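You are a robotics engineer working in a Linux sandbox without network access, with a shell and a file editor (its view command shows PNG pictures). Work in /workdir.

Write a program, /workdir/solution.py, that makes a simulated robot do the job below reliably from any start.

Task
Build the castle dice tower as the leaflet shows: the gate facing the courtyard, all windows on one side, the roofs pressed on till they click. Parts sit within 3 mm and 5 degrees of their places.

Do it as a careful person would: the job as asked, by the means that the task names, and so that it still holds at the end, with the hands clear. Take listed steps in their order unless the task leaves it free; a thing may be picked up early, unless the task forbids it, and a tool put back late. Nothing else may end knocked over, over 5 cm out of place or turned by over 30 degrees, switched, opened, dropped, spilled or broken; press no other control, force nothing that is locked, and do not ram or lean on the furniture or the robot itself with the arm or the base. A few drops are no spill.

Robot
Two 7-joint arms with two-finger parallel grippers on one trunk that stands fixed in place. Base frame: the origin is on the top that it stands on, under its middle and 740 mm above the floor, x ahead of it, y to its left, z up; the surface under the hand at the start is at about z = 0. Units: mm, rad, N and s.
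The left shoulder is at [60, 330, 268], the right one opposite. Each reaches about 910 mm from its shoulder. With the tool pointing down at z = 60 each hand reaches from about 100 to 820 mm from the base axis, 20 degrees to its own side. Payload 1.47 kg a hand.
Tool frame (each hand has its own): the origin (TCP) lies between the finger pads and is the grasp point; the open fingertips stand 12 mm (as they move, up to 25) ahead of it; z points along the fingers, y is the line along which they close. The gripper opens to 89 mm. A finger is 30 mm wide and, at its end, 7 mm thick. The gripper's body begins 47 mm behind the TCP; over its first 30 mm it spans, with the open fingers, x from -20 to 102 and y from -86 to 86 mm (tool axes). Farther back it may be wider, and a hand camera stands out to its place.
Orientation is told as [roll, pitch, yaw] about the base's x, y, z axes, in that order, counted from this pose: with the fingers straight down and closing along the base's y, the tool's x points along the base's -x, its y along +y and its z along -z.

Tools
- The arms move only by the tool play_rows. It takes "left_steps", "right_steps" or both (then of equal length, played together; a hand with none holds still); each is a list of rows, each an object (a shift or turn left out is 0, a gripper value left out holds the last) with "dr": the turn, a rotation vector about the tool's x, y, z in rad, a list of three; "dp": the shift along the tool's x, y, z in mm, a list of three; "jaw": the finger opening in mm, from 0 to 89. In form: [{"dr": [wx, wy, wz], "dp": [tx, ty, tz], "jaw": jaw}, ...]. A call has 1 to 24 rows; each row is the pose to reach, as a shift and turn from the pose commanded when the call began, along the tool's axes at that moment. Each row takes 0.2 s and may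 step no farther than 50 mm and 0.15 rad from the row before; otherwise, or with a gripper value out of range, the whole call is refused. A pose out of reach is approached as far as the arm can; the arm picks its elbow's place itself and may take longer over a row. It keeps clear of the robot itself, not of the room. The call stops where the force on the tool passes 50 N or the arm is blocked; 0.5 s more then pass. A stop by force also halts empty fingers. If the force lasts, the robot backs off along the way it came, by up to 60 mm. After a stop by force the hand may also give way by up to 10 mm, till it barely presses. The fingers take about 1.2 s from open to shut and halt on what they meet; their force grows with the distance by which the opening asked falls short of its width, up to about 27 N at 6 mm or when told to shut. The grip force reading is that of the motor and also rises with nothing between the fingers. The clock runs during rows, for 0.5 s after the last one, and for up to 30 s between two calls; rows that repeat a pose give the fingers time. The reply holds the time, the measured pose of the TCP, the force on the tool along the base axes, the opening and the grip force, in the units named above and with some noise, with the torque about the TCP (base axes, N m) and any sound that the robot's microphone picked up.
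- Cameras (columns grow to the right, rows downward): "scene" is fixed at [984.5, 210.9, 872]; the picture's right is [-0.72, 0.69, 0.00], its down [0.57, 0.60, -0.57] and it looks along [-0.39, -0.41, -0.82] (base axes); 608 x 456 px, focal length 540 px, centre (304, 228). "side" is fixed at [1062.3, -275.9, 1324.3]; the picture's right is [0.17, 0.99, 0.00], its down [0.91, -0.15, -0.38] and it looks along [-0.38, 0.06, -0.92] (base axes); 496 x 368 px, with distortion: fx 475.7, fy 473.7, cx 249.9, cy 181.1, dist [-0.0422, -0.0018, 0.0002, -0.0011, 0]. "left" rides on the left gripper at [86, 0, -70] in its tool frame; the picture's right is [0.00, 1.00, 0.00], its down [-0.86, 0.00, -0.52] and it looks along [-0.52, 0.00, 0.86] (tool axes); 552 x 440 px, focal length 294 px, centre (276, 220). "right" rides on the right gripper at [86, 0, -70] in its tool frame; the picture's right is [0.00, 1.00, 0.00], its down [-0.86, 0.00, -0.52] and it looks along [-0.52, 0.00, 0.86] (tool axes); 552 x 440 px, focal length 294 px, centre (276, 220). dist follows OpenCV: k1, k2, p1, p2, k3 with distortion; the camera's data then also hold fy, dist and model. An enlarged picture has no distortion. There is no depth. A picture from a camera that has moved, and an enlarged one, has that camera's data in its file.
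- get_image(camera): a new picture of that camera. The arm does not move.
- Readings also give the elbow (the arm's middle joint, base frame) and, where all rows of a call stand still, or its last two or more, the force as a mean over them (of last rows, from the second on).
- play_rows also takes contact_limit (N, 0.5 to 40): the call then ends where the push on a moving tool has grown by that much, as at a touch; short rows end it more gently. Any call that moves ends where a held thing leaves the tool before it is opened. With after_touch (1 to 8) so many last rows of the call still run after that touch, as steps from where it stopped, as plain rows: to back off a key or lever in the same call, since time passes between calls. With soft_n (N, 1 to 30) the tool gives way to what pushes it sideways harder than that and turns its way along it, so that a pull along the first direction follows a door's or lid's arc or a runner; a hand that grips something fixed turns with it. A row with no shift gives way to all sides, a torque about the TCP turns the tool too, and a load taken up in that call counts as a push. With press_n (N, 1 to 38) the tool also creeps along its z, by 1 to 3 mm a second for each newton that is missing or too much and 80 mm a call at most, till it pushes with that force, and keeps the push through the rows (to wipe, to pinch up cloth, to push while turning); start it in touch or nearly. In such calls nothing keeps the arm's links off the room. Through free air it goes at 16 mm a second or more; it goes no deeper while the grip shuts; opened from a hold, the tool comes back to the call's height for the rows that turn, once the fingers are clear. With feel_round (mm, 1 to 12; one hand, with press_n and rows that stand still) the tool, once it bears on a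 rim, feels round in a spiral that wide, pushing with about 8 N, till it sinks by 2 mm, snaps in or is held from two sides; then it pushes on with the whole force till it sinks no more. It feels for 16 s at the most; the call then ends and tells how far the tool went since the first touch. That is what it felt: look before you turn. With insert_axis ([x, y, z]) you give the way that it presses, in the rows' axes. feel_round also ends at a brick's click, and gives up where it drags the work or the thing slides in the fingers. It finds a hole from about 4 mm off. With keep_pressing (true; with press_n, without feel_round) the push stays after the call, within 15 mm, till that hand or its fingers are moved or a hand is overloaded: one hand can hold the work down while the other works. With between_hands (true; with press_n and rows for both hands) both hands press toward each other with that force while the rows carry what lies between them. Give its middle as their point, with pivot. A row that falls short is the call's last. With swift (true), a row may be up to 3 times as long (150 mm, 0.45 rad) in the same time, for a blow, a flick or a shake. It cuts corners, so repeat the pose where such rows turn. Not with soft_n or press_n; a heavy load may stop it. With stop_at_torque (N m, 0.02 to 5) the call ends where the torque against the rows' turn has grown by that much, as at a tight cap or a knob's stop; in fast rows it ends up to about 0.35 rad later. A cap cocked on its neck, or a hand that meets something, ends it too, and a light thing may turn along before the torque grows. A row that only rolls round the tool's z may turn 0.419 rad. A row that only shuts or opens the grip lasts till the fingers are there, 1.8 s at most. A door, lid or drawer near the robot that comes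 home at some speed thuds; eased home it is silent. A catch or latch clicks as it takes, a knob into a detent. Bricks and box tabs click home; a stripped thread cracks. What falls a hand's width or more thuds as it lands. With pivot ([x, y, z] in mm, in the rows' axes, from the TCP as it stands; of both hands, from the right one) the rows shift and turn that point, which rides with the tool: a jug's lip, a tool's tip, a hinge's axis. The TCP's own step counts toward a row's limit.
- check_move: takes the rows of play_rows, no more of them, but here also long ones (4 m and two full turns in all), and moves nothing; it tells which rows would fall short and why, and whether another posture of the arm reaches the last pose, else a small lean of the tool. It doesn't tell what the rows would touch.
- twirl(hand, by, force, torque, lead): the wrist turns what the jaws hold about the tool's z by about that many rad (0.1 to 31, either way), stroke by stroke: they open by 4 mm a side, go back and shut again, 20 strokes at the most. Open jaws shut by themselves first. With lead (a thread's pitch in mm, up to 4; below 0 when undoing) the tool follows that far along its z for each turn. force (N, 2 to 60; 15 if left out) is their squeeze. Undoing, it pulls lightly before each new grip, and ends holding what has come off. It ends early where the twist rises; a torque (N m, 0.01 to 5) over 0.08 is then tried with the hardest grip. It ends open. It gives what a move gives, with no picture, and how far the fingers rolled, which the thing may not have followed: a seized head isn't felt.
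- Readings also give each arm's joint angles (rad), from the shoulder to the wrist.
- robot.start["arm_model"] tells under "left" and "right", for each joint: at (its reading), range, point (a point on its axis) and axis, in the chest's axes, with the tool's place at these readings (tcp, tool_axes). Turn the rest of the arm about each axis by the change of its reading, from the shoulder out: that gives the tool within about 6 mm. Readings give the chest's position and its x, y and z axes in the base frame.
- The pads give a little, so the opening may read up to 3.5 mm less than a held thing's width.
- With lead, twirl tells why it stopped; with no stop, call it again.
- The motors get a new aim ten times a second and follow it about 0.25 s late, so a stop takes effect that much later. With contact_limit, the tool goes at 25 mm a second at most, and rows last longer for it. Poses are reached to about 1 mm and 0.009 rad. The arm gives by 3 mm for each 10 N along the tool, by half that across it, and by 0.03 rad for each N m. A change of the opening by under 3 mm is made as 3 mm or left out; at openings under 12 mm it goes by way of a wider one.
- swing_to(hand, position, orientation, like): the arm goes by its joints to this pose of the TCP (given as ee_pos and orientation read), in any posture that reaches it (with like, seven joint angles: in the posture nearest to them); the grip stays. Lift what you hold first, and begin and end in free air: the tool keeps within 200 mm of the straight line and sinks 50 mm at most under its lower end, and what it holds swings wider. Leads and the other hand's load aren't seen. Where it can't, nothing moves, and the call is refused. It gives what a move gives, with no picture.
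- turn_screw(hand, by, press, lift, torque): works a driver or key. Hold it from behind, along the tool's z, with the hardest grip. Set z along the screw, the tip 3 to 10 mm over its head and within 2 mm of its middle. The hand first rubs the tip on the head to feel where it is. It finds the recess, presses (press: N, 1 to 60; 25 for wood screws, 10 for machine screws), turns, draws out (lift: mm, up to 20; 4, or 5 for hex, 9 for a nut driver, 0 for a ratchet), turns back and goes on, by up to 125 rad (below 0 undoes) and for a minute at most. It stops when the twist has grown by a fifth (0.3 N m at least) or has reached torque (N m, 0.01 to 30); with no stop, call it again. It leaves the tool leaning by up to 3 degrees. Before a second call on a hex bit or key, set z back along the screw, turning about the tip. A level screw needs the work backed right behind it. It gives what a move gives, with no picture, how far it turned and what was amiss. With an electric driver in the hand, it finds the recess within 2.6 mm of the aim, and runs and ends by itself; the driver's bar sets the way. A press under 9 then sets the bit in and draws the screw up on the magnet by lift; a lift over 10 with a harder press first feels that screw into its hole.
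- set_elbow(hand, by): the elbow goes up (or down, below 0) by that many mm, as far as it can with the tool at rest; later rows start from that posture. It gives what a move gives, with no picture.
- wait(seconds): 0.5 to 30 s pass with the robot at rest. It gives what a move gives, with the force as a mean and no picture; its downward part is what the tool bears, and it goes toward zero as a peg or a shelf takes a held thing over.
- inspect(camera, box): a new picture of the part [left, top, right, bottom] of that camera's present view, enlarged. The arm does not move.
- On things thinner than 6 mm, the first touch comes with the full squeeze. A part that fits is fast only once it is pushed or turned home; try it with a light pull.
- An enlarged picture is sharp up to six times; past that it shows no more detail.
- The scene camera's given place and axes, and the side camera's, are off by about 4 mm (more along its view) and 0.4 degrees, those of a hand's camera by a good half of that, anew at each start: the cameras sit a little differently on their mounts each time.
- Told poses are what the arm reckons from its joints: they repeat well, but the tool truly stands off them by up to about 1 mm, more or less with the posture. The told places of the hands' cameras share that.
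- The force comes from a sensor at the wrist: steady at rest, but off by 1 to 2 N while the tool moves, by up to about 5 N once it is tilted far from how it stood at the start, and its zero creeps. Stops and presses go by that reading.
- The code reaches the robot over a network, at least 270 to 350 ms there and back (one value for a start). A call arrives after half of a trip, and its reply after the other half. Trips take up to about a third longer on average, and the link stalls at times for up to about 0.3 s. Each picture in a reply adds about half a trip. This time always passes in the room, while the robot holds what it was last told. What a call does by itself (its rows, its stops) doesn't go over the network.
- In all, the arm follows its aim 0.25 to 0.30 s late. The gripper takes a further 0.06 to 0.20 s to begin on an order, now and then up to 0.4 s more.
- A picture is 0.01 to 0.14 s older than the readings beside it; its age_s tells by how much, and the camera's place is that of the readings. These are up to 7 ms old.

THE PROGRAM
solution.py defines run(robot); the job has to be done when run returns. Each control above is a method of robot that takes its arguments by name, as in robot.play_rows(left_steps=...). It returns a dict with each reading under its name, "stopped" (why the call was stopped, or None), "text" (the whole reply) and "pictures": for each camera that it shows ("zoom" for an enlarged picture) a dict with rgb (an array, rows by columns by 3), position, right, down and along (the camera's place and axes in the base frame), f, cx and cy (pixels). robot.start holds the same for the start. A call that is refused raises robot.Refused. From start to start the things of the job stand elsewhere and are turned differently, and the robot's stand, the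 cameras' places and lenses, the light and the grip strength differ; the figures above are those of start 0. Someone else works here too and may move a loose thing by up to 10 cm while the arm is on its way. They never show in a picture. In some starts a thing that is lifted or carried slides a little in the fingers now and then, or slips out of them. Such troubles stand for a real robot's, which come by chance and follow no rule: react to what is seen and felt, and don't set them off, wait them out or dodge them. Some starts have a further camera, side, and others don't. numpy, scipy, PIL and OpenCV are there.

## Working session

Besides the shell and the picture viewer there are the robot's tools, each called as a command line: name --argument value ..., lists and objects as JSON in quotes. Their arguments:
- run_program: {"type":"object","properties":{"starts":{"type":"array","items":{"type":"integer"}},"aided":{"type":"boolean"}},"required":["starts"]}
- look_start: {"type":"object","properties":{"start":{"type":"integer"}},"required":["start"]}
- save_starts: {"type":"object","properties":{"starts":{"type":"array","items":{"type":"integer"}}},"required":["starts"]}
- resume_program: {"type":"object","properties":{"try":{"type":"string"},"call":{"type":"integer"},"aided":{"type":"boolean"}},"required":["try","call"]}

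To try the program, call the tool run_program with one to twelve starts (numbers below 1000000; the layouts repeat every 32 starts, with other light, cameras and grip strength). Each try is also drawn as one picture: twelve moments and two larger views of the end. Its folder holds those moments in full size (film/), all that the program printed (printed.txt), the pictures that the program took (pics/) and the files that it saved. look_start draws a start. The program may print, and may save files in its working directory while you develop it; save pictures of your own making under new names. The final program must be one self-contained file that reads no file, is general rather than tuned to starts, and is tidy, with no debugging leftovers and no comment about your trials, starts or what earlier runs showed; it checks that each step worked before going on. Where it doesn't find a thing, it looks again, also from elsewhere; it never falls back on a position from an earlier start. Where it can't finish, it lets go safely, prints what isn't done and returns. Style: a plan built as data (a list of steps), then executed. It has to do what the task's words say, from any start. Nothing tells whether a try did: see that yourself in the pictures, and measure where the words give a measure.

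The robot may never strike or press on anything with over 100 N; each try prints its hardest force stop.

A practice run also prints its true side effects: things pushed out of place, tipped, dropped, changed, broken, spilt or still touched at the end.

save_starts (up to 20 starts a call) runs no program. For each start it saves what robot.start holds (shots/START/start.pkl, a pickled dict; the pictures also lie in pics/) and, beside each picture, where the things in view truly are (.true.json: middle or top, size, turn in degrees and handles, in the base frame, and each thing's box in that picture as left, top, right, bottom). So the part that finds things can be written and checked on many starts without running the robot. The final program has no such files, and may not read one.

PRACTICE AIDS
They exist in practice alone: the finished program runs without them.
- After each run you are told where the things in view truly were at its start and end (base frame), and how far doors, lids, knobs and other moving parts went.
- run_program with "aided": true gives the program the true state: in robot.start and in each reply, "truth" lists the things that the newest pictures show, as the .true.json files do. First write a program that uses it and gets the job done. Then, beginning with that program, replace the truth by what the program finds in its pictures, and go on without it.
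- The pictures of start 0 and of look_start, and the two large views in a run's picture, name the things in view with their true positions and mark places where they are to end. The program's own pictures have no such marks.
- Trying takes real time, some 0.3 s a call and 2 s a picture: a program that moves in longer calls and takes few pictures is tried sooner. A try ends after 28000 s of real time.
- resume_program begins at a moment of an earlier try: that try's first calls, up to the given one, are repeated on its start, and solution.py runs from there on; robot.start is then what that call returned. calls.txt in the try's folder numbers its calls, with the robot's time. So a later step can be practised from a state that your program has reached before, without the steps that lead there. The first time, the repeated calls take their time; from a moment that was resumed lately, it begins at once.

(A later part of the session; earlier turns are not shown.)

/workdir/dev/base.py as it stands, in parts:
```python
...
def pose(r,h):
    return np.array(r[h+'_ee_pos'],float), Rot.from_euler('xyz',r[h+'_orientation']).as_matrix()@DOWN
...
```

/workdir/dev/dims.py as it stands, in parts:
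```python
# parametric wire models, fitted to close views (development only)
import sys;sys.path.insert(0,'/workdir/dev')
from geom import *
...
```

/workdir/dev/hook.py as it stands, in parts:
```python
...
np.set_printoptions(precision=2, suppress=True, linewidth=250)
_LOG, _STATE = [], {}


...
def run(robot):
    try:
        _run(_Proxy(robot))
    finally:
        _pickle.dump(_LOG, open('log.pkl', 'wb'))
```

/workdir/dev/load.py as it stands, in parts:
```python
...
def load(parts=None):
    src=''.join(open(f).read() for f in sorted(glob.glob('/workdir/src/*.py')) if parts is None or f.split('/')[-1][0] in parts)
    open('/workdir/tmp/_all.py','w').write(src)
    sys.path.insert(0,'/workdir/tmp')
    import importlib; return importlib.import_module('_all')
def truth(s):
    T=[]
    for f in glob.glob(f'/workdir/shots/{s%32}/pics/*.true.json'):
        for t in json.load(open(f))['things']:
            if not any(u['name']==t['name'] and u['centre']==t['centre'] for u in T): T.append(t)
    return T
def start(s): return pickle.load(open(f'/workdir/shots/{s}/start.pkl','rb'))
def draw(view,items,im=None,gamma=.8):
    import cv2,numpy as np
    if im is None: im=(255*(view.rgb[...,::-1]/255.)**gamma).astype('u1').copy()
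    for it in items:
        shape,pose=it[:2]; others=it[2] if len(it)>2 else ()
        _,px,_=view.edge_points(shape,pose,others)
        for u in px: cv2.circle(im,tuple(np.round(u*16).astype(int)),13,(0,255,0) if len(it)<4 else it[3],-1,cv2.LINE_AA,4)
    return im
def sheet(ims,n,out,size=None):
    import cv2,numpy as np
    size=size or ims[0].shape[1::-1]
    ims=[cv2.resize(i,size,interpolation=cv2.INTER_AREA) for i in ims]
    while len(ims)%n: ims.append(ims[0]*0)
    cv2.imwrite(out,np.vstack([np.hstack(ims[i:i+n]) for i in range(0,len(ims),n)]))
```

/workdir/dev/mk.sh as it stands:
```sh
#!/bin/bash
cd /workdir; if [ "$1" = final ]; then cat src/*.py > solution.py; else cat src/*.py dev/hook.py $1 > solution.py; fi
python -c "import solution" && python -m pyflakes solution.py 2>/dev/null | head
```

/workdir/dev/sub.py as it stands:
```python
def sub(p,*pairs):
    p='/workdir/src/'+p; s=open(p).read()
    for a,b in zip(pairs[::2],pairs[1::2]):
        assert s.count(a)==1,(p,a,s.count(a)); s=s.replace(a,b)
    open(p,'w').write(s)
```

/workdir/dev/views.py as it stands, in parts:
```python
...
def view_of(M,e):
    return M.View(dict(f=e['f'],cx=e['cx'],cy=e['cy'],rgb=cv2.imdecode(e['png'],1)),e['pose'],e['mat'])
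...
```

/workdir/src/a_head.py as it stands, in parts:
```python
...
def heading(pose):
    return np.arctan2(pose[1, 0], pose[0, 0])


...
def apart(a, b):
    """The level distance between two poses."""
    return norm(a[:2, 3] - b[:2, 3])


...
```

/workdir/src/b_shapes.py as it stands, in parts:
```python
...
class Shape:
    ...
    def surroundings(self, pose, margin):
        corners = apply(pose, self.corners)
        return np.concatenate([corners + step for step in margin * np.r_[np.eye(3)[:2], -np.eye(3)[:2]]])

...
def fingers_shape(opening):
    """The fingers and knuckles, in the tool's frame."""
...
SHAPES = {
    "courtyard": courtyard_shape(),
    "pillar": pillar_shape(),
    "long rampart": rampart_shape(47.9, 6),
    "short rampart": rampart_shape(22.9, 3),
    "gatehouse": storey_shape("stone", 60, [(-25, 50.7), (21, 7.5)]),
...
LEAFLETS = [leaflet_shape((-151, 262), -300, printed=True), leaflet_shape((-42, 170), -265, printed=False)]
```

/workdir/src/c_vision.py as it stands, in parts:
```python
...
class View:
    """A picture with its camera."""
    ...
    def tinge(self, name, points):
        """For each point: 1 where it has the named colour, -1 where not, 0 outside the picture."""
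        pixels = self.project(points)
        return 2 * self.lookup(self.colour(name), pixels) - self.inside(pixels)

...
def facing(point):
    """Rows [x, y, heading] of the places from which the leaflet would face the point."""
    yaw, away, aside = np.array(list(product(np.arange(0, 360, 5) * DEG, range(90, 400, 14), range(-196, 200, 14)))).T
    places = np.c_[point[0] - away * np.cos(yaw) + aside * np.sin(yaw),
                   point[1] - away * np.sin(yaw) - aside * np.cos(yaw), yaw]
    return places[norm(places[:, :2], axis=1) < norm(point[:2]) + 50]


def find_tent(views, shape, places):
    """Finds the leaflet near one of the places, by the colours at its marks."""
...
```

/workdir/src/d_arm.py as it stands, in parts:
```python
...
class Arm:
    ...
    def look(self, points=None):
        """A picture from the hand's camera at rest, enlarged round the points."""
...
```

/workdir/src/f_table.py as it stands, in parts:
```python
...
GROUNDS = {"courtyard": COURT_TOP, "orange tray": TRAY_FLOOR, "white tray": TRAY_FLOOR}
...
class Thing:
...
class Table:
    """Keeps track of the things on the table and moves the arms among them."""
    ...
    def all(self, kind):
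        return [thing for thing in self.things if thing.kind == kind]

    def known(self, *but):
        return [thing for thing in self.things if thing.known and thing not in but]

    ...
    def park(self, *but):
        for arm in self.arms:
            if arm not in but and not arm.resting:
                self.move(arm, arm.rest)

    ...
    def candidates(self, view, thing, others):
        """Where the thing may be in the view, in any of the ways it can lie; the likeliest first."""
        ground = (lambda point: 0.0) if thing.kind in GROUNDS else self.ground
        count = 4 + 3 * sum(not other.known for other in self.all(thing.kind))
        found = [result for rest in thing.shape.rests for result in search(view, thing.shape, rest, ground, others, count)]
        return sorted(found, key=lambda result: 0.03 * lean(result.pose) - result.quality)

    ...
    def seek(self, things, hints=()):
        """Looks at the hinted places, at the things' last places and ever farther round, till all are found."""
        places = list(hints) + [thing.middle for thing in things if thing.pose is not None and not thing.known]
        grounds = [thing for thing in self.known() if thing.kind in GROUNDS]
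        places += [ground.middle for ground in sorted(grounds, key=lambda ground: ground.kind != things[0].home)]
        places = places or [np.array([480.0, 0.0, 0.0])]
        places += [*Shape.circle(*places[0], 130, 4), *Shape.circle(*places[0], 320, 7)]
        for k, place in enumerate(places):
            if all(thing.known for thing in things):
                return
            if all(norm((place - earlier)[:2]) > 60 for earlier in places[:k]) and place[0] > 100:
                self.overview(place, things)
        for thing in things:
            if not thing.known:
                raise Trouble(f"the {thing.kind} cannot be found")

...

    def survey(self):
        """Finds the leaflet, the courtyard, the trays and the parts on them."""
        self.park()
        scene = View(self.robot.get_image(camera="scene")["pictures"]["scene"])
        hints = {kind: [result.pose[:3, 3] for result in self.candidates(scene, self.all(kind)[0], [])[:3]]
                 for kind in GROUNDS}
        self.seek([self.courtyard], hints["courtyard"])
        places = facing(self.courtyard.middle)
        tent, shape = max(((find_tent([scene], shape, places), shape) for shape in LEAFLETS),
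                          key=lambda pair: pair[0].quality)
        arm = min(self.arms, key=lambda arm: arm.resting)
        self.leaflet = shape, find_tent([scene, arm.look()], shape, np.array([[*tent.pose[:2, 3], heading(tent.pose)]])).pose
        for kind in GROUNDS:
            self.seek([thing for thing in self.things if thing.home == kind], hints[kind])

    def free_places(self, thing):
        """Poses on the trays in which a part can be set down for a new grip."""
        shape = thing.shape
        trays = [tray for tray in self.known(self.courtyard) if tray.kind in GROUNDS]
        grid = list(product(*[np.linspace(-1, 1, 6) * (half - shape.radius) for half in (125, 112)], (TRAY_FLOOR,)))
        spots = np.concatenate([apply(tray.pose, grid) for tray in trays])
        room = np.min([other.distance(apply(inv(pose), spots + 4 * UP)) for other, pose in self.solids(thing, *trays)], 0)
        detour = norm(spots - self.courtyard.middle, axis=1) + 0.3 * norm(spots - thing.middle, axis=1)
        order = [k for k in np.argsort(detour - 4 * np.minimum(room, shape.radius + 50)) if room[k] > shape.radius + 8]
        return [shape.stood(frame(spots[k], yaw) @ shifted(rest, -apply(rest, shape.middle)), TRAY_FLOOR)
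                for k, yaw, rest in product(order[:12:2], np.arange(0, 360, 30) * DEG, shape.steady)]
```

run_program --starts '[0,26]'

```text
start 0: the program ran to its end; ended at 7 s after 3 calls; force stops 0; side effects: none; picture: runs/013_start0/film.png
truly, at the start (base frame, mm): castle courtyard middle [556.0, -203.0, 7.0], turned 81.0 degrees; grey gatehouse middle [491.0, -430.0, 34.0], turned 92.0 degrees; beige storey middle [614.0, -546.0, 28.0], turned 92.0 degrees; purple storey middle [611.0, -426.0, 28.0], turned 92.0 degrees; battlement crown middle [494.0, -550.0, 24.0], turned 92.0 degrees; long rampart middle [650.0, 50.0, 21.0], turned 90.0 degrees; long rampart middle [595.0, 50.0, 21.0], turned 90.0 degrees; short rampart middle [650.0, 170.0, 21.0], turned 180.0 degrees; corner pillar middle [465.0, 0.0, 26.0], turned 90.0 degrees; red pennant middle [465.0, 125.0, 30.0], turned 90.0 degrees; corner pillar middle [465.0, 55.0, 26.0], turned 90.0 degrees; yellow pennant middle [465.0, 190.0, 30.0], turned 90.0 degrees; blue turret roof middle [533.0, 5.0, 17.0], turned 90.0 degrees; blue turret roof middle [511.0, 48.0, 11.0], turned -99.0 degrees; blue turret roof middle [542.0, 94.0, 11.0], turned -59.0 degrees; blue turret roof middle [533.0, 170.0, 17.0], turned 90.0 degrees
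truly, at the end (base frame, mm): castle courtyard middle [556.0, -203.0, 7.0], turned 81.0 degrees; grey gatehouse middle [491.0, -430.0, 34.0], turned 92.0 degrees; beige storey middle [614.0, -546.0, 28.0], turned 92.0 degrees; purple storey middle [611.0, -426.0, 28.0], turned 92.0 degrees; battlement crown middle [494.0, -550.0, 24.0], turned 92.0 degrees; long rampart middle [650.0, 50.0, 21.0], turned 90.0 degrees; long rampart middle [595.0, 50.0, 21.0], turned 90.0 degrees; short rampart middle [650.0, 170.0, 21.0], turned 180.0 degrees; corner pillar middle [465.0, 0.0, 26.0], turned 90.0 degrees; red pennant middle [465.0, 125.0, 30.0], turned 90.0 degrees; corner pillar middle [465.0, 55.0, 26.0], turned 90.0 degrees; yellow pennant middle [465.0, 190.0, 30.0], turned 90.0 degrees; blue turret roof middle [533.0, 5.0, 17.0], turned 90.0 degrees; blue turret roof middle [511.0, 48.0, 11.0], turned -99.0 degrees; blue turret roof middle [542.0, 94.0, 11.0], turned -59.0 degrees; blue turret roof middle [533.0, 170.0, 17.0], turned 90.0 degrees
    #1 t3 l swing move<park n1  p[329.8 500.3 330.6] F[0.2 0.3 0. ] o88.9  
    #2 t6 r swing move<park n1  p[ 329.9 -500.1  330. ] F[-0.1 -0.2  0. ] o88.9  
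      search courtyard 1s 0.91@566,-201 0.59@573,-163 0.58@332,-128 0.55@567,-201 0.53@354,-92 0.49@339,-97
      search orange tray 1s 0.86@564,-481 0.80@564,-481 0.59@572,-468 0.55@622,-625 0.51@619,-640 0.51@631,-461
      search white tray 2s 0.81@585,-899 0.80@685,-898 0.80@585,-899 0.75@565,93 0.75@565,93 0.54@69,-490
Stopped: the courtyard cannot be found
Not done: fetch pillar, fetch short rampart, fetch long rampart, fetch gatehouse, fetch beige storey, fetch purple storey, fetch crown, fetch roof, press roof, fetch red pennant, fetch yellow pennant

start 26: the program ran to its end; ended at 7 s after 3 calls; force stops 0; side effects: none; picture: runs/013_start26/film.png
truly, at the start (base frame, mm): castle courtyard middle [535.0, -202.0, 7.0], turned -92.0 degrees; grey gatehouse middle [485.0, -412.0, 34.0], turned 94.0 degrees; beige storey middle [613.0, -524.0, 28.0], turned 94.0 degrees; purple storey middle [605.0, -404.0, 28.0], turned 94.0 degrees; battlement crown middle [493.0, -532.0, 24.0], turned 94.0 degrees; long rampart middle [643.0, 61.0, 21.0], turned 90.0 degrees; long rampart middle [588.0, 60.0, 21.0], turned 90.0 degrees; short rampart middle [642.0, 181.0, 21.0], turned -180.0 degrees; corner pillar middle [458.0, 9.0, 26.0], turned 90.0 degrees; red pennant middle [457.0, 135.0, 30.0], turned 90.0 degrees; corner pillar middle [458.0, 64.0, 26.0], turned 90.0 degrees; yellow pennant middle [457.0, 200.0, 30.0], turned 90.0 degrees; blue turret roof middle [526.0, 15.0, 17.0], turned 90.0 degrees; blue turret roof middle [526.0, 70.0, 17.0], turned 90.0 degrees; blue turret roof middle [497.0, 105.0, 11.0], turned -93.0 degrees; blue turret roof middle [525.0, 180.0, 17.0], turned 90.0 degrees
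truly, at the end (base frame, mm): castle courtyard middle [535.0, -202.0, 7.0], turned -92.0 degrees; grey gatehouse middle [485.0, -412.0, 34.0], turned 94.0 degrees; beige storey middle [613.0, -524.0, 28.0], turned 94.0 degrees; purple storey middle [605.0, -404.0, 28.0], turned 94.0 degrees; battlement crown middle [493.0, -532.0, 24.0], turned 94.0 degrees; long rampart middle [643.0, 61.0, 21.0], turned 90.0 degrees; long rampart middle [588.0, 60.0, 21.0], turned 90.0 degrees; short rampart middle [642.0, 181.0, 21.0], turned -180.0 degrees; corner pillar middle [458.0, 9.0, 26.0], turned 90.0 degrees; red pennant middle [457.0, 135.0, 30.0], turned 90.0 degrees; corner pillar middle [458.0, 64.0, 26.0], turned 90.0 degrees; yellow pennant middle [457.0, 200.0, 30.0], turned 90.0 degrees; blue turret roof middle [526.0, 15.0, 17.0], turned 90.0 degrees; blue turret roof middle [526.0, 70.0, 17.0], turned 90.0 degrees; blue turret roof middle [497.0, 105.0, 11.0], turned -93.0 degrees; blue turret roof middle [525.0, 180.0, 17.0], turned 90.0 degrees
    #1 t3 l swing move<park n1  p[330.  500.4 329.9] F[-0.2  0.  -0.2] o88.8  
    #2 t6 r swing move<park n1  p[ 329.9 -499.9  329.8] F[0.  0.  0.2] o88.8  
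      search courtyard 1s 0.92@525,-202 0.64@524,-241 0.45@529,-265 0.38@529,-189 0.34@541,-208 0.23@507,-275
      search orange tray 1s 1.00@539,-470 1.00@539,-470 0.60@536,-428 0.59@461,-476 0.56@551,-456 0.49@545,-433
      search white tray 4s 0.99@536,110 0.99@536,99 0.58@114,770 0.40@-11,772 0.37@12,856 0.29@10,868
Stopped: the courtyard cannot be found
Not done: fetch pillar, fetch short rampart, fetch long rampart, fetch gatehouse, fetch beige storey, fetch purple storey, fetch crown, fetch roof, press roof, fetch red pennant, fetch yellow pennant
```

```bash
cd /workdir && python - <<'E'
import sys; sys.path.insert(0,'dev')
from sub import sub
s=open('src/f_table.py').read()
a=s.index('    def survey'); b=s.index('    def free_places')
s=s[:a]+'''    def hints(self, scene, kind):
        """Where the scene camera suggests that a ground lies, with the mat round it."""
        def merit(result):
            border = SHAPES[kind].surroundings(result.pose, 30) * (1, 1, 0)
            return result.quality + 0.5 * scene.tinge("mat", border).mean()

        found = sorted(self.candidates(scene, self.all(kind)[0], []), key=merit, reverse=True)
        return [result.pose[:3, 3] for result in found[:4]] or [np.array([480.0, 0.0, 0.0])]

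    def survey(self):
        """Finds the leaflet, the courtyard, the trays and the parts on them."""
        self.park()
        scene = View(self.robot.get_image(camera="scene")["pictures"]["scene"])
        hints = {kind: self.hints(scene, kind) for kind in GROUNDS}
        tents = [find_tent([scene], shape, facing(hints["courtyard"][0])) for shape in LEAFLETS]
        shape, tent = max(zip(LEAFLETS, tents), key=lambda pair: pair[1].quality)
        self.leaflet = shape, tent.pose
        self.seek([self.courtyard], hints["courtyard"])
        views = [scene] + [arm.look() for arm in self.arms if not arm.resting]
        self.leaflet = shape, find_tent(views, shape, np.array([[*tent.pose[:2, 3], heading(tent.pose)]])).pose
        for kind in GROUNDS:
            self.seek([thing for thing in self.things if thing.home == kind], hints[kind][:1])

'''+s[b:]
s=s.replace('''        places = places or [np.array([480.0, 0.0, 0.0])]
''','')
s=s.replace('''        grounds = [thing for thing in self.known() if thing.kind in GROUNDS]
''','''        grounds = [thing for thing in self.known() if thing.kind in GROUNDS]
''')
open('src/f_table.py','w').write(s)
s=open('dev/hook.py').read()
s=s.replace("_LOG, _STATE = [], {}\n","""_LOG, _STATE, _LINES, _print = [], {}, [], print


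def print(*a):
    line = ' '.join(map(str, a))
    _LINES.append(line)
    if not line.startswith((' ', '=')):
        _print(line)
""").replace("""        _pickle.dump(_LOG, open('log.pkl', 'wb'))""","""        _pickle.dump(_LOG, open('log.pkl', 'wb'))
        open('dev.txt', 'w').write('\\n'.join(_LINES) + '\\n')""")
open('dev/hook.py','w').write(s)
E
cat > tmp/t4.py <<'E'
import sys; sys.path.insert(0,'dev')
from load import *
M=load('abcdefg'); globals().update({k:v for k,v in vars(M).items() if not k.startswith('__')})
np.set_printoptions(precision=0,suppress=True,linewidth=200)
for s in map(int,sys.argv[1:]):
    st=start(s); T=truth(s); tb=Table.__new__(Table); tb.things=[Thing(k,k) for k in GROUNDS]
    v=View(st['pictures']['scene'])
    tr={'courtyard':[t['centre'] for t in T if 'court' in t['name']],'orange tray':[t['centre'] for t in T if t['size'][0] in(56,60)],'white tray':[t['centre'] for t in T if 'rampart' in t['name'] or 'pennant' in t['name'] or 'pillar' in t['name']]}
    print(s,*[np.array([norm((h-np.mean(tr[k],0))[:2]) for h in tb.hints(v,k)[:3]]) for k in GROUNDS],end=' || ')
E
export OMP_NUM_THREADS=1; (python tmp/t4.py $(seq 0 15) > tmp/o1.txt 2>&1 & sleep 1; python tmp/t4.py $(seq 16 31) > tmp/o2.txt 2>&1; wait); cat tmp/o1.txt tmp/o2.txt; dev/mk.sh
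```

```text
0 [ 11.  43. 247.] [13. 13. 28.] [ 37.  28. 992.] || 1 [ 5. 35. 20.] [ 4. 23. 57.] [15. 30. 31.] || 2 [ 5. 40. 16.] [ 8.  7. 14.] [16. 21. 29.] || 3 [ 5. 54. 41.] [ 1.  2. 13.] [16. 16. 34.] || 4 [ 2. 37. 11.] [ 3.  1. 19.] [17. 18. 27.] || 5 [ 5. 43. 64.] [ 3.  2. 17.] [ 19.  19. 360.] || 6 [  3.  43. 262.] [8. 8. 9.] [ 17.  17. 839.] || 7 [15. 51. 10.] [23. 21. 36.] [22. 22. 30.] || 8 [ 9. 37. 47.] [ 6.  6. 14.] [27. 27. 35.] || 9 [ 5. 24. 36.] [ 9.  4. 29.] [23. 22. 34.] || 10 [19. 59.  3.] [15. 11.  9.] [13. 13.  9.] || 11 [11. 46. 74.] [ 9.  9. 15.] [24. 24. 42.] || 12 [  4.  38. 269.] [ 9.  9. 14.] [18. 18. 33.] || 13 [ 7. 32. 12.] [10. 10. 19.] [19. 19. 33.] || 14 [ 6. 38.  6.] [ 4.  7. 13.] [22. 39. 40.] || 15 [ 5. 42. 24.] [ 1. 16.  3.] [13. 13. 24.] || 16 [ 5. 14. 25.] [ 7. 18. 36.] [ 18.  18. 995.] || 17 [15. 28. 16.] [17. 17. 27.] [17. 17. 36.] || 18 [  9.  36. 268.] [11. 57. 14.] [  9.   9. 419.] || 19 [14. 38. 35.] [16.  8. 24.] [ 20.  31. 983.] || 20 [  9.  53. 230.] [17. 17. 29.] [ 22.  22. 724.] || 21 [  9.  31. 294.] [14. 14.  9.] [11. 11. 23.] || 22 [  4.  34. 267.] [ 7.  6. 20.] [ 20.  20. 450.] || 23 [ 8. 21. 31.] [11. 11. 22.] [23. 35. 40.] || 24 [ 4. 35. 14.] [ 8.  7. 10.] [12. 12. 28.] || 25 [ 6.  6. 43.] [21.  5. 60.] [ 36.  23. 426.] || 26 [10. 11. 40.] [10. 10. 42.] [  7.   7. 853.] || 27 [11. 12. 48.] [12. 11. 29.] [28. 28. 41.] || 28 [10. 45. 14.] [ 8. 11. 78.] [24. 41. 83.] || 29 [14. 34. 13.] [19. 19. 17.] [10. 10. 23.] || 30 [ 2. 36. 58.] [ 4.  5. 41.] [21. 21. 34.] || 31 [26. 35.  9.] [27. 34. 26.] [ 7.  4. 12.] || 
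```

run_program --starts '[0,26]'

```text
start 0: the program ran to its end; ended at 1570 s after 931 calls; force stops 0; side effects: none; picture: runs/014_start0/film.png
truly, at the start (base frame, mm): castle courtyard middle [556.0, -203.0, 7.0], turned 81.0 degrees; grey gatehouse middle [491.0, -430.0, 34.0], turned 92.0 degrees; beige storey middle [614.0, -546.0, 28.0], turned 92.0 degrees; purple storey middle [611.0, -426.0, 28.0], turned 92.0 degrees; battlement crown middle [494.0, -550.0, 24.0], turned 92.0 degrees; long rampart middle [650.0, 50.0, 21.0], turned 90.0 degrees; long rampart middle [595.0, 50.0, 21.0], turned 90.0 degrees; short rampart middle [650.0, 170.0, 21.0], turned 180.0 degrees; corner pillar middle [465.0, 0.0, 26.0], turned 90.0 degrees; red pennant middle [465.0, 125.0, 30.0], turned 90.0 degrees; corner pillar middle [465.0, 55.0, 26.0], turned 90.0 degrees; yellow pennant middle [465.0, 190.0, 30.0], turned 90.0 degrees; blue turret roof middle [533.0, 5.0, 17.0], turned 90.0 degrees; blue turret roof middle [511.0, 48.0, 11.0], turned -99.0 degrees; blue turret roof middle [542.0, 94.0, 11.0], turned -59.0 degrees; blue turret roof middle [533.0, 170.0, 17.0], turned 90.0 degrees
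truly, at the end (base frame, mm): castle courtyard middle [556.0, -203.0, 7.0], turned 81.0 degrees; grey gatehouse middle [546.0, -266.0, 38.0], turned 81.0 degrees; beige storey middle [547.0, -266.0, 86.0], turned 81.0 degrees; purple storey middle [546.0, -266.0, 128.0], turned 81.0 degrees; battlement crown middle [546.0, -267.0, 166.0], turned -9.0 degrees; long rampart middle [595.0, -190.0, 25.0], turned 81.0 degrees; long rampart middle [524.0, -179.0, 25.0], turned 81.0 degrees; short rampart middle [569.0, -123.0, 25.0], turned -99.0 degrees; corner pillar middle [533.0, -118.0, 30.0], turned 81.0 degrees; red pennant middle [464.0, 126.0, 29.0], turned 90.0 degrees; corner pillar middle [605.0, -129.0, 30.0], turned 172.0 degrees; yellow pennant middle [464.0, 191.0, 29.0], turned 90.0 degrees; blue turret roof middle [532.0, 5.0, 17.0], turned 90.0 degrees; blue turret roof middle [509.0, 52.0, 11.0], turned -117.0 degrees; blue turret roof middle [541.0, 94.0, 11.0], turned -58.0 degrees; blue turret roof middle [532.0, 170.0, 17.0], turned 90.0 degrees
fetch long rampart: the left arm finds no clear way
fetch crown: the crown is not where it was
fetch roof: the roof does not go into its place
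fetch roof: the roof does not go into its place
fetch roof: the roof does not go into its place
fetch roof: the crown does not show under the roof
fetch roof: the roof does not go into its place
fetch roof: the roof does not go into its place
fetch roof: the roof does not go into its place
fetch roof: the roof does not go into its place
Stopped: gave up on the roof
Not done: fetch roof, press roof, fetch red pennant, fetch yellow pennant

start 26: the program ran to its end; ended at 1844 s after 1064 calls; force stops 0; side effects: none; picture: runs/014_start26/film.png
truly, at the start (base frame, mm): castle courtyard middle [535.0, -202.0, 7.0], turned -92.0 degrees; grey gatehouse middle [485.0, -412.0, 34.0], turned 94.0 degrees; beige storey middle [613.0, -524.0, 28.0], turned 94.0 degrees; purple storey middle [605.0, -404.0, 28.0], turned 94.0 degrees; battlement crown middle [493.0, -532.0, 24.0], turned 94.0 degrees; long rampart middle [643.0, 61.0, 21.0], turned 90.0 degrees; long rampart middle [588.0, 60.0, 21.0], turned 90.0 degrees; short rampart middle [642.0, 181.0, 21.0], turned -180.0 degrees; corner pillar middle [458.0, 9.0, 26.0], turned 90.0 degrees; red pennant middle [457.0, 135.0, 30.0], turned 90.0 degrees; corner pillar middle [458.0, 64.0, 26.0], turned 90.0 degrees; yellow pennant middle [457.0, 200.0, 30.0], turned 90.0 degrees; blue turret roof middle [526.0, 15.0, 17.0], turned 90.0 degrees; blue turret roof middle [526.0, 70.0, 17.0], turned 90.0 degrees; blue turret roof middle [497.0, 105.0, 11.0], turned -93.0 degrees; blue turret roof middle [525.0, 180.0, 17.0], turned 90.0 degrees
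truly, at the end (base frame, mm): castle courtyard middle [546.0, -203.0, 7.0], turned -87.0 degrees; grey gatehouse middle [542.0, -139.0, 38.0], turned -87.0 degrees; beige storey middle [542.0, -138.0, 86.0], turned -88.0 degrees; purple storey middle [543.0, -138.0, 128.0], turned -88.0 degrees; battlement crown middle [543.0, -138.0, 166.0], turned -178.0 degrees; long rampart middle [511.0, -224.0, 25.0], turned 93.0 degrees; long rampart middle [583.0, -219.0, 25.0], turned -87.0 degrees; short rampart middle [550.0, -284.0, 25.0], turned 93.0 degrees; corner pillar middle [486.0, -289.0, 18.0], turned 3.0 degrees; red pennant middle [456.0, 135.0, 29.0], turned 90.0 degrees; corner pillar middle [586.0, -281.0, 30.0], turned 93.0 degrees; yellow pennant middle [455.0, 200.0, 29.0], turned 90.0 degrees; blue turret roof middle [524.0, 15.0, 17.0], turned 90.0 degrees; blue turret roof middle [524.0, 70.0, 17.0], turned 90.0 degrees; blue turret roof middle [496.0, 113.0, 11.0], turned -126.0 degrees; blue turret roof middle [523.0, 180.0, 17.0], turned 90.0 degrees
fetch short rampart: the left arm finds no clear way
fetch short rampart: the short rampart is not where it was
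fetch short rampart: the short rampart does not go into its place
fetch crown: the fingers did not get hold of the crown
fetch roof: the crown does not show under the roof
fetch roof: the roof does not go into its place
fetch roof: the roof does not go into its place
fetch roof: the crown does not show under the roof
fetch roof: the crown does not show under the roof
fetch roof: the crown does not show under the roof
fetch roof: the crown does not show under the roof
fetch roof: the crown does not show under the roof
Stopped: gave up on the roof
Not done: fetch roof, press roof, fetch red pennant, fetch yellow pennant
```

```bash
cd /workdir; cat > dev/show.py <<'E'
"""show.py run i j k ... : overlays of logged looks"""
import sys; sys.path.insert(0,'/workdir/dev')
from load import *; from views import *
M=load('abcd')
L=pickle.load(open(f'/workdir/runs/{sys.argv[1]}/log.pkl','rb')); ims=[]
raw='raw' in sys.argv
for i in [int(a) for a in sys.argv[2:] if a!='raw']:
    e=L[i]; v=view_of(M,e); items=[]
    for who,k,p0,p1,q in e['fits']:
        if k not in M.SHAPES or raw: continue
        oth=[(M.SHAPES[kk],p) for kk,p,_,_ in e['things'] if not (kk==k and M.apart(p,p0)<15)]+[(M.fingers_shape(round(e['opening'])),e['tool'])]
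        items.append((M.SHAPES[k],p1,oth,(0,255,0) if q>.62 else (0,0,255)))
    im=draw(v,items); cv2.putText(im,f"{i} {e['who']} "+' '.join(f'{f[4]:.2f}' for f in e['fits'][:6]),(4,16),0,.5,(255,255,0),1); ims.append(im)
sheet(ims,3 if len(ims)!=4 else 2,'/workdir/tmp/a.png')
E
cut -c1-170 runs/014_start0/dev.txt | head -150
```

```text
    #1 t3 l swing move<park n1  p[329.8 500.3 330.6] F[0.2 0.3 0. ] o88.9  
    #2 t6 r swing move<park n1  p[ 329.9 -500.1  330. ] F[-0.1 -0.2  0. ] o88.9  
      search courtyard 1s 0.91@566,-201 0.59@573,-163 0.58@332,-128 0.55@567,-201 0.53@354,-92 0.49@339,-97
      search orange tray 1s 0.86@564,-481 0.80@564,-481 0.59@572,-468 0.55@622,-625 0.51@619,-640 0.51@631,-461
      search white tray 3s 0.81@585,-899 0.80@685,-898 0.80@585,-899 0.75@565,93 0.75@565,93 0.54@69,-490
    #4 t16 r swing move<travel n1  p[ 621.8 -188.1  284.9] F[ 0.1 -0.3 -0.2] o88.9  
    #6 look 0 overview
      search courtyard 1s 1.00@555,-204 0.60@563,-160 0.57@556,-204 0.20@548,-200 0.17@554,-207 0.14@569,-204
      seen courtyard [ 555.41 -203.7    -0.12] h80.7 l0.1
    #7 look 1 survey
    #8 t22 r swing move<travel n1  p[ 618.6 -497.   284.8] F[ 0.1 -0.1 -0.2] o88.9  
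    #10 look 2 overview
      search orange tray 1s 1.00@550,-488 0.99@550,-488 0.53@563,-504 0.18@554,-446 0.18@581,-465 0.16@576,-472
      seen orange tray [ 549.97 -487.63   -2.1 ] h-178.4 l0.1
      search purple storey 1s 0.91@610,-427 0.91@610,-427 0.59@609,-426L 0.59@609,-426L 0.48@602,-427 0.51@608,-406L
      seen purple storey [ 609.82 -426.69    3.65] h91.3 l0.1
      search beige storey 2s 0.99@613,-546 0.99@613,-546 0.62@646,-545L 0.56@592,-547L 0.60@613,-546L 0.60@613,-546L
      seen beige storey [ 613.2  -546.37    3.1 ] h91.5 l0.1
      search gatehouse 3s 1.00@490,-430 1.00@490,-430 1.00@490,-430 0.79@522,-428L 0.75@485,-397L 0.70@456,-430L
      seen gatehouse [ 489.83 -429.85    3.38] h91.4 l0.1
      search crown 5s 0.94@493,-550 0.93@493,-550 0.70@493,-550L 0.69@493,-550L 0.53@571,-288L 0.39@495,-556
      seen crown [ 493.06 -549.76    3.5 ] h1.6 l0.0
    #11 t37 r swing move<park n1  p[ 329.8 -499.4  329.9] F[ 0.5 -0.1  0.1] o88.9  
    #12 t41 l swing move<travel n1  p[616.5  69.6 285.8] F[0.  0.2 0. ] o88.9  
    #14 look 3 overview
      search white tray 1s 0.99@555,95 0.98@556,95 0.69@597,95 0.53@567,80 0.47@556,26 0.43@554,27
      seen white tray [555.39  94.74  -1.31] h-180.0 l0.4
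      search long rampart 1s 0.86@650,49 0.86@595,49 0.86@595,49 0.52@650,15 0.29@615,47L 0.29@649,46L
    #15 look 4 take_stock
      take_stock long rampart q0.87 d[0.11 0.01 0.25] r[0.3  0.11 0.27]
      seen long rampart [650.23  49.2    4.5 ] h90.1 l0.4
    #16 look 5 take_stock
      take_stock long rampart q0.80 d[0.16 0.01 0.2 ] r[ 0.03 -0.13 -0.09]
      seen long rampart [595.27  49.25   3.75] h90.0 l0.2
      search short rampart 2s 0.92@650,169 0.88@650,75 0.81@595,74 0.70@595,23 0.66@654,68 0.65@650,159
      seen short rampart [650.21 169.09   3.9 ] h89.9 l0.1
      search roof 1s 0.98@532,99L 0.88@534,4 0.85@534,169 0.86@507,58L 0.56@526,165L 0.54@539,163L
      seen roof [532.38  98.59  16.54] h153.1 l116.8
      seen roof [533.5    4.07   3.72] h0.0 l0.0
    #17 look 6 take_stock
      take_stock roof q0.97 d[-0.48  0.41 -0.24] r[ 0.09  0.14 -0.53]
      seen roof [533.06 169.17   3.51] h-0.5 l0.2
    #18 look 7 take_stock
      take_stock roof q0.89 d[-0.09  0.35  0.07] r[ 0.54 -0.04  0.27]
      seen roof [507.2   57.82  16.74] h112.5 l116.8
      search pillar 7s 0.87@465,54 0.87@465,54 0.82@466,-1 0.82@466,-1 0.64@475,-1L 0.60@429,-2L
    #19 look 8 take_stock
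      take_stock pillar q0.87 d[-0.24  0.07 -0.  ] r[-0.15  0.42  0.16]
      seen pillar [465.18  53.92   4.  ] h0.1 l0.5
    #20 look 9 take_stock
      take_stock pillar q0.90 d[-0.06  0.58 -0.41] r[ 0.36 -0.05 -0.65]
      seen pillar [464.94  -0.96   3.57] h90.1 l0.4
      search red pennant 2s 0.76@467,113 0.74@458,117 0.73@459,116L 0.65@457,117 0.62@457,118 0.63@458,116L
    #21 look 10 take_stock
      take_stock red pennant q0.74 d[-0.11  0.24 -0.02] r[-0.6   0.99 -2.07]
      seen red pennant [466.71 113.26   4.28] h90.0 l2.7
      search yellow pennant 1s 0.91@457,185 0.85@467,178 0.71@470,176 0.74@457,185L 0.68@457,185 0.67@461,182
      seen yellow pennant [456.84 184.85   3.75] h-142.4 l1.6
   leaflet 0 [ 360.39 -222.3     0.  ] h-8.9 l0.0
== pillar  left c0.0 tilt 0>0 w20 from [464.94  -0.96   3.57] h90.1 l0.4 to [ 533.02 -117.95    7.99] h80.7 l0.1 (0s)
    #22 t65 l play_ jaw<approach n1  p[616.7  68.2 284.3] F[-0.2  0.4 -0.3] o32.0  
    #23 t67 l swing move<travel n1  p[464.7  -0.9 113.6] F[0.  0.3 0.1] o32.0  
    #25 look 11 sight
      sight pillar q0.97 d[ 0.93 -0.11  0.19] r[-0.38 -0.32 -0.1 ]
      seen pillar [465.05  -0.02   3.75] h90.0 l0.3
    #26 t71 l play_ take<fetch n3  p[465.6  -0.8  98.2] F[-0.5  0.3  0. ] o32.0  
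    #27 t74 l play_ take<fetch n12 {'contact_limit': 5} p[465.2  -0.4  58.6] F[0.  0.5 0.3] o32.0  
    #28 t75 l play_ jaw<take n1  p[464.9  -0.1  58.5] F[0.1 0.3 0.3] o20.2  
    #29 t77 l play_ take<fetch n4  p[464.9  -0.2 113.8] F[-0.1  0.2 -0.1] o20.2  
    #30 t79 l swing move<travel n1  p[ 532.6 -118.2  117.5] F[-0.3  0.4  0.2] o20.2  
    #32 look 12 mouth_seen
      measure_load pillar q0.77 d[ 0.17  0.29 -0.12] r[ 0.27 -0.29 -0.43]
      measure_load pillar q0.81 d[ 0.5   0.31 -0.68] r[ 0.26  0.   -0.18]
      follow courtyard q1.00 d[ 0.47 -1.01  0.  ] r[0.   0.   0.25]
    #33 t83 l play_ dip_in<build_in n3  p[ 531.1 -114.2   88.4] F[-0.1  0.4 -0.1] o20.2  
         rel d[-0.8  -1.07 19.84] r[-4.2   3.77  0.49]
    #34 t84 l play_ aim<dip_in n3  p[ 532.  -114.7   75.3] F[-0.1  0.6 -0.1] o20.2  
         rel d[-1.58 -1.76  6.75] r[-3.9   4.19 -0.03]
    #35 t87 l play_ dip_in<build_in n18 {'contact_limit': 2.0} p[ 532.4 -114.8   68.9] F[0.2 0.5 0.4] o20.2  stopped in row 10 (left hand): the force on the tool changed 
         rel d[-1.62 -2.19  0.35] r[-3.9   4.19 -0.03]
    #36 t89 l play_ dip_in<build_in n6 {'press_n': 3} p[ 532.2 -114.6   68.8] F[0.2 0.6 2.8] o20.2  
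         rel d[-1.56 -2.12  0.27] r[-4.07  4.3  -0.02]
    #37 t91 l play_ dip_in<build_in n6 {'press_n': 3} p[ 530.5 -112.6   64.8] F[ 0.9 -0.1  0.5] o20.2  
         rel d[ 0.25 -0.03 -3.75] r[-3.96  4.19 -0.03]
    #38 t94 l play_ dip_in<build_in n10 {'press_n': 4} p[ 533.7 -117.7   62.6] F[-1.4  1.7  4. ] o20.2  
         rel d[ 0.18 -0.3  -6.26] r[-0.08 -0.48 -0.32]
   in pillar attempt 0 True d[ 0.18 -0.3  -6.26] r[-0.08 -0.48 -0.32]
    #39 t96 l play_ jaw<release n1  p[ 533.6 -117.7   62.5] F[-0.1  0.2  0.2] o28.4  
    #40 t98 l play_ release<build_in n4  p[ 534.5 -117.3  115.1] F[-0.1  0.3  0.2] o28.4  
    #42 look 13 confirm
      follow courtyard q0.99 d[ 0.21  0.31 -0.  ] r[-0.   -0.   -0.05]
      confirm pillar q0.79 d[-0.39 -0.17 -0.1 ] r[-0.05 -0.04  0.26]
== pillar  right c0.3 tilt 0>0 w20 from [465.18  53.92   4.  ] h0.1 l0.5 to [ 604.62 -128.88    7.81] h-99.1 l0.1 (0s)
    #43 t102 r play_ jaw<approach n1  p[ 330.  -500.4  329.7] F[0.2 0.  0. ] o32.4  
    #44 t105 l swing move<park n1  p[329.7 500.  329.8] F[0.  0.7 0. ] o28.4  
    #45 t108 r swing move<travel n1  p[465.9  52.7 114. ] F[-0.2  0.1 -0.1] o32.4  
    #47 look 14 sight
      sight pillar q0.92 d[-1.02  0.46 -0.78] r[ 0.05  0.09 -0.04]
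      seen pillar [464.15  54.37   3.24] h0.0 l0.6
    #48 t112 r play_ take<fetch n3  p[464.6  56.5  98.4] F[-0.1 -0.3  0.1] o32.4  
    #49 t116 r play_ take<fetch n13 {'contact_limit': 5} p[464.   54.1  58.1] F[-0.2  0.   0. ] o32.4  
    #50 t118 r play_ jaw<take n1  p[464.1  54.1  58.3] F[ 0.  -0.2  0.1] o20.2  
    #51 t120 r play_ take<fetch n4  p[464.6  53.2 112.8] F[-0.1 -0.1 -0.3] o20.2  
    #52 t123 r swing move<travel n1  p[ 605.7 -129.7  117.7] F[-0.1  0.  -0.4] o20.2  
    #54 look 15 mouth_seen
      measure_load pillar q0.61 d[-0.13  0.11  0.01] r[-0.29  0.09 -0.33]
      measure_load pillar q0.62 d[-0.15  0.11  0.05] r[-0.29  0.07 -0.36]
      follow courtyard q0.98 d[-0.47  0.09 -0.  ] r[-0.   -0.   -0.16]
    #55 t126 r play_ dip_in<build_in n3  p[ 602.1 -126.7   89. ] F[-0.1  0.3 -0.3] o20.2  
         rel d[ 1.19  0.77 20.38] r[ 4.27 -4.33  0.27]
    #56 t127 r play_ aim<dip_in n3  p[ 602.7 -128.1   76.5] F[-0.2 -0.1 -0.2] o20.2  
         rel d[2.09 1.83 7.87] r[ 4.5  -3.93  0.21]
    #57 t129 r play_ aim<dip_in n3  p[ 603.5 -127.5   74.9] F[ 0.1 -0.2 -0.3] o20.2  
         rel d[1.76 1.93 6.26] r[ 3.87 -4.33  0.31]
    #58 t130 r play_ aim<dip_in n3  p[ 602.1 -127.1   75.8] F[-0.2  0.  -0.1] o20.2  
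         rel d[1.59 0.48 7.15] r[ 3.87 -4.33  0.31]
    #59 t133 r play_ dip_in<build_in n18 {'contact_limit': 2.0} p[ 602.7 -126.8   67.6] F[-0.5  0.1  0. ] o20.2  stopped in row 11 (right hand): the force on the tool cha
         rel d[ 1.2   0.99 -1.05] r[ 3.82 -4.33  0.31]
    #60 t135 r play_ dip_in<build_in n6 {'press_n': 3} p[ 601.9 -126.2   65.1] F[-1.   0.5 -0.3] o20.2  
         rel d[ 1.01  0.38 -3.52] r[ 4.1  -4.62  0.22]
    #61 t138 r play_ dip_in<build_in n10 {'press_n': 4} p[ 604.7 -131.    62.2] F[-4.4  0.3  3.8] o20.2  
         rel d[ 0.56  0.03 -6.66] r[0.05 0.33 0.35]
   in pillar attempt 0 True d[ 0.56  0.03 -6.66] r[0.05 0.33 0.35]
    #62 t140 r play_ jaw<release n1  p[ 604.7 -131.1   62.3] F[-0.1  0.  -0.1] o28.1  
    #63 t142 r play_ release<build_in n4  p[ 605.7 -132.1  114.7] F[ 0.   0.2 -0.1] o28.1  
    #65 look 16 confirm
      follow courtyard q0.98 d[ 0.12  0.23 -0.  ] r[-0.   -0.   -0.08]
      confirm pillar q0.80 d[-0.11  0.25  0.07] r[ 0.31 -0.12  0.73]
== short rampart  left c0.4 tilt 0>0 w4.5 from [650.21 169.09   3.9 ] h89.9 l0.1 to [ 569.02 -123.53    7.9 ] h170.6 l0.1 (0s)
    #66 t146 l play_ jaw<approach n1  p[329.7 500.  329.8] F[ 0.1  1.  -0.1] o16.6  
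    #67 t148 r swing move<park n1  p[ 330.  -500.1  330.6] F[-0.3  0.1 -0.3] o28.1  
    #68 t151 l swing move<travel n1  p[650.2 168.6 101.4] F[0.  0.6 0.4] o16.6  
    #70 look 17 sight
      sight short rampart q0.80 d[-0.15  0.12  0.68] r[0.12 0.08 0.32]
      search short rampart 1s 0.82@650,169 0.51@650,159 0.28@645,187 0.26@656,188 0.11@619,182L 0.05@681,167L
      seen short rampart [650.09 168.94   4.58] h90.2 l0.2
    #71 t154 l play_ take<fetch n3  p[649.8 169.1  87.6] F[-0.1  0.7  0. ] o16.6  
    #72 t158 l play_ take<fetch n12 {'contact_limit': 5} p[650.  169.   47.4] F[-0.1  0.7  0.1] o16.6  
    #73 t160 l play_ jaw<take n1  p[650.  169.   47.4] F[-0.2  0.6  0.2] o4.7  
    #74 t161 l play_ take<fetch n4  p[649.6 169.2 102.1] F[-0.2  0.8  0. ] o4.7  
    #75 t164 l swing move<travel n1  p[ 568.9 -123.6  136.1] F[ 0.1  0.9 -0.1] o4.7  
    #76 t166 l play_ move<travel n3  p[ 569.  -123.4  105.7] F[-0.3  0.7  0. ] o4.7  
    #78 look 18 mouth_seen
      measure_load short rampart q0.76 d[-0.46  0.18  0.01] r[0.2  0.56 0.44]
      measure_load short rampart q0.70 d[-4.35  0.21  2.66] r[0.09 2.39 0.13]
      follow courtyard q0.98 d[ 0.25 -0.49  0.  ] r[0.  0.  0.1]
    #79 t169 l play_ dip_in<build_in n3  p[ 569.8 -125.7   77.5] F[-0.1  0.6  0.2] o4.7  
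         rel d[-1.98 -0.9  20.92] r[-4.05  1.77  0.2 ]
    #80 t171 l play_ aim<dip_in n3  p[ 569.  -124.7   63.1] F[-0.2  0.5  0.1] o4.7  
         rel d[-0.85 -1.49  6.49] r[-3.7   1.48  0.18]
```

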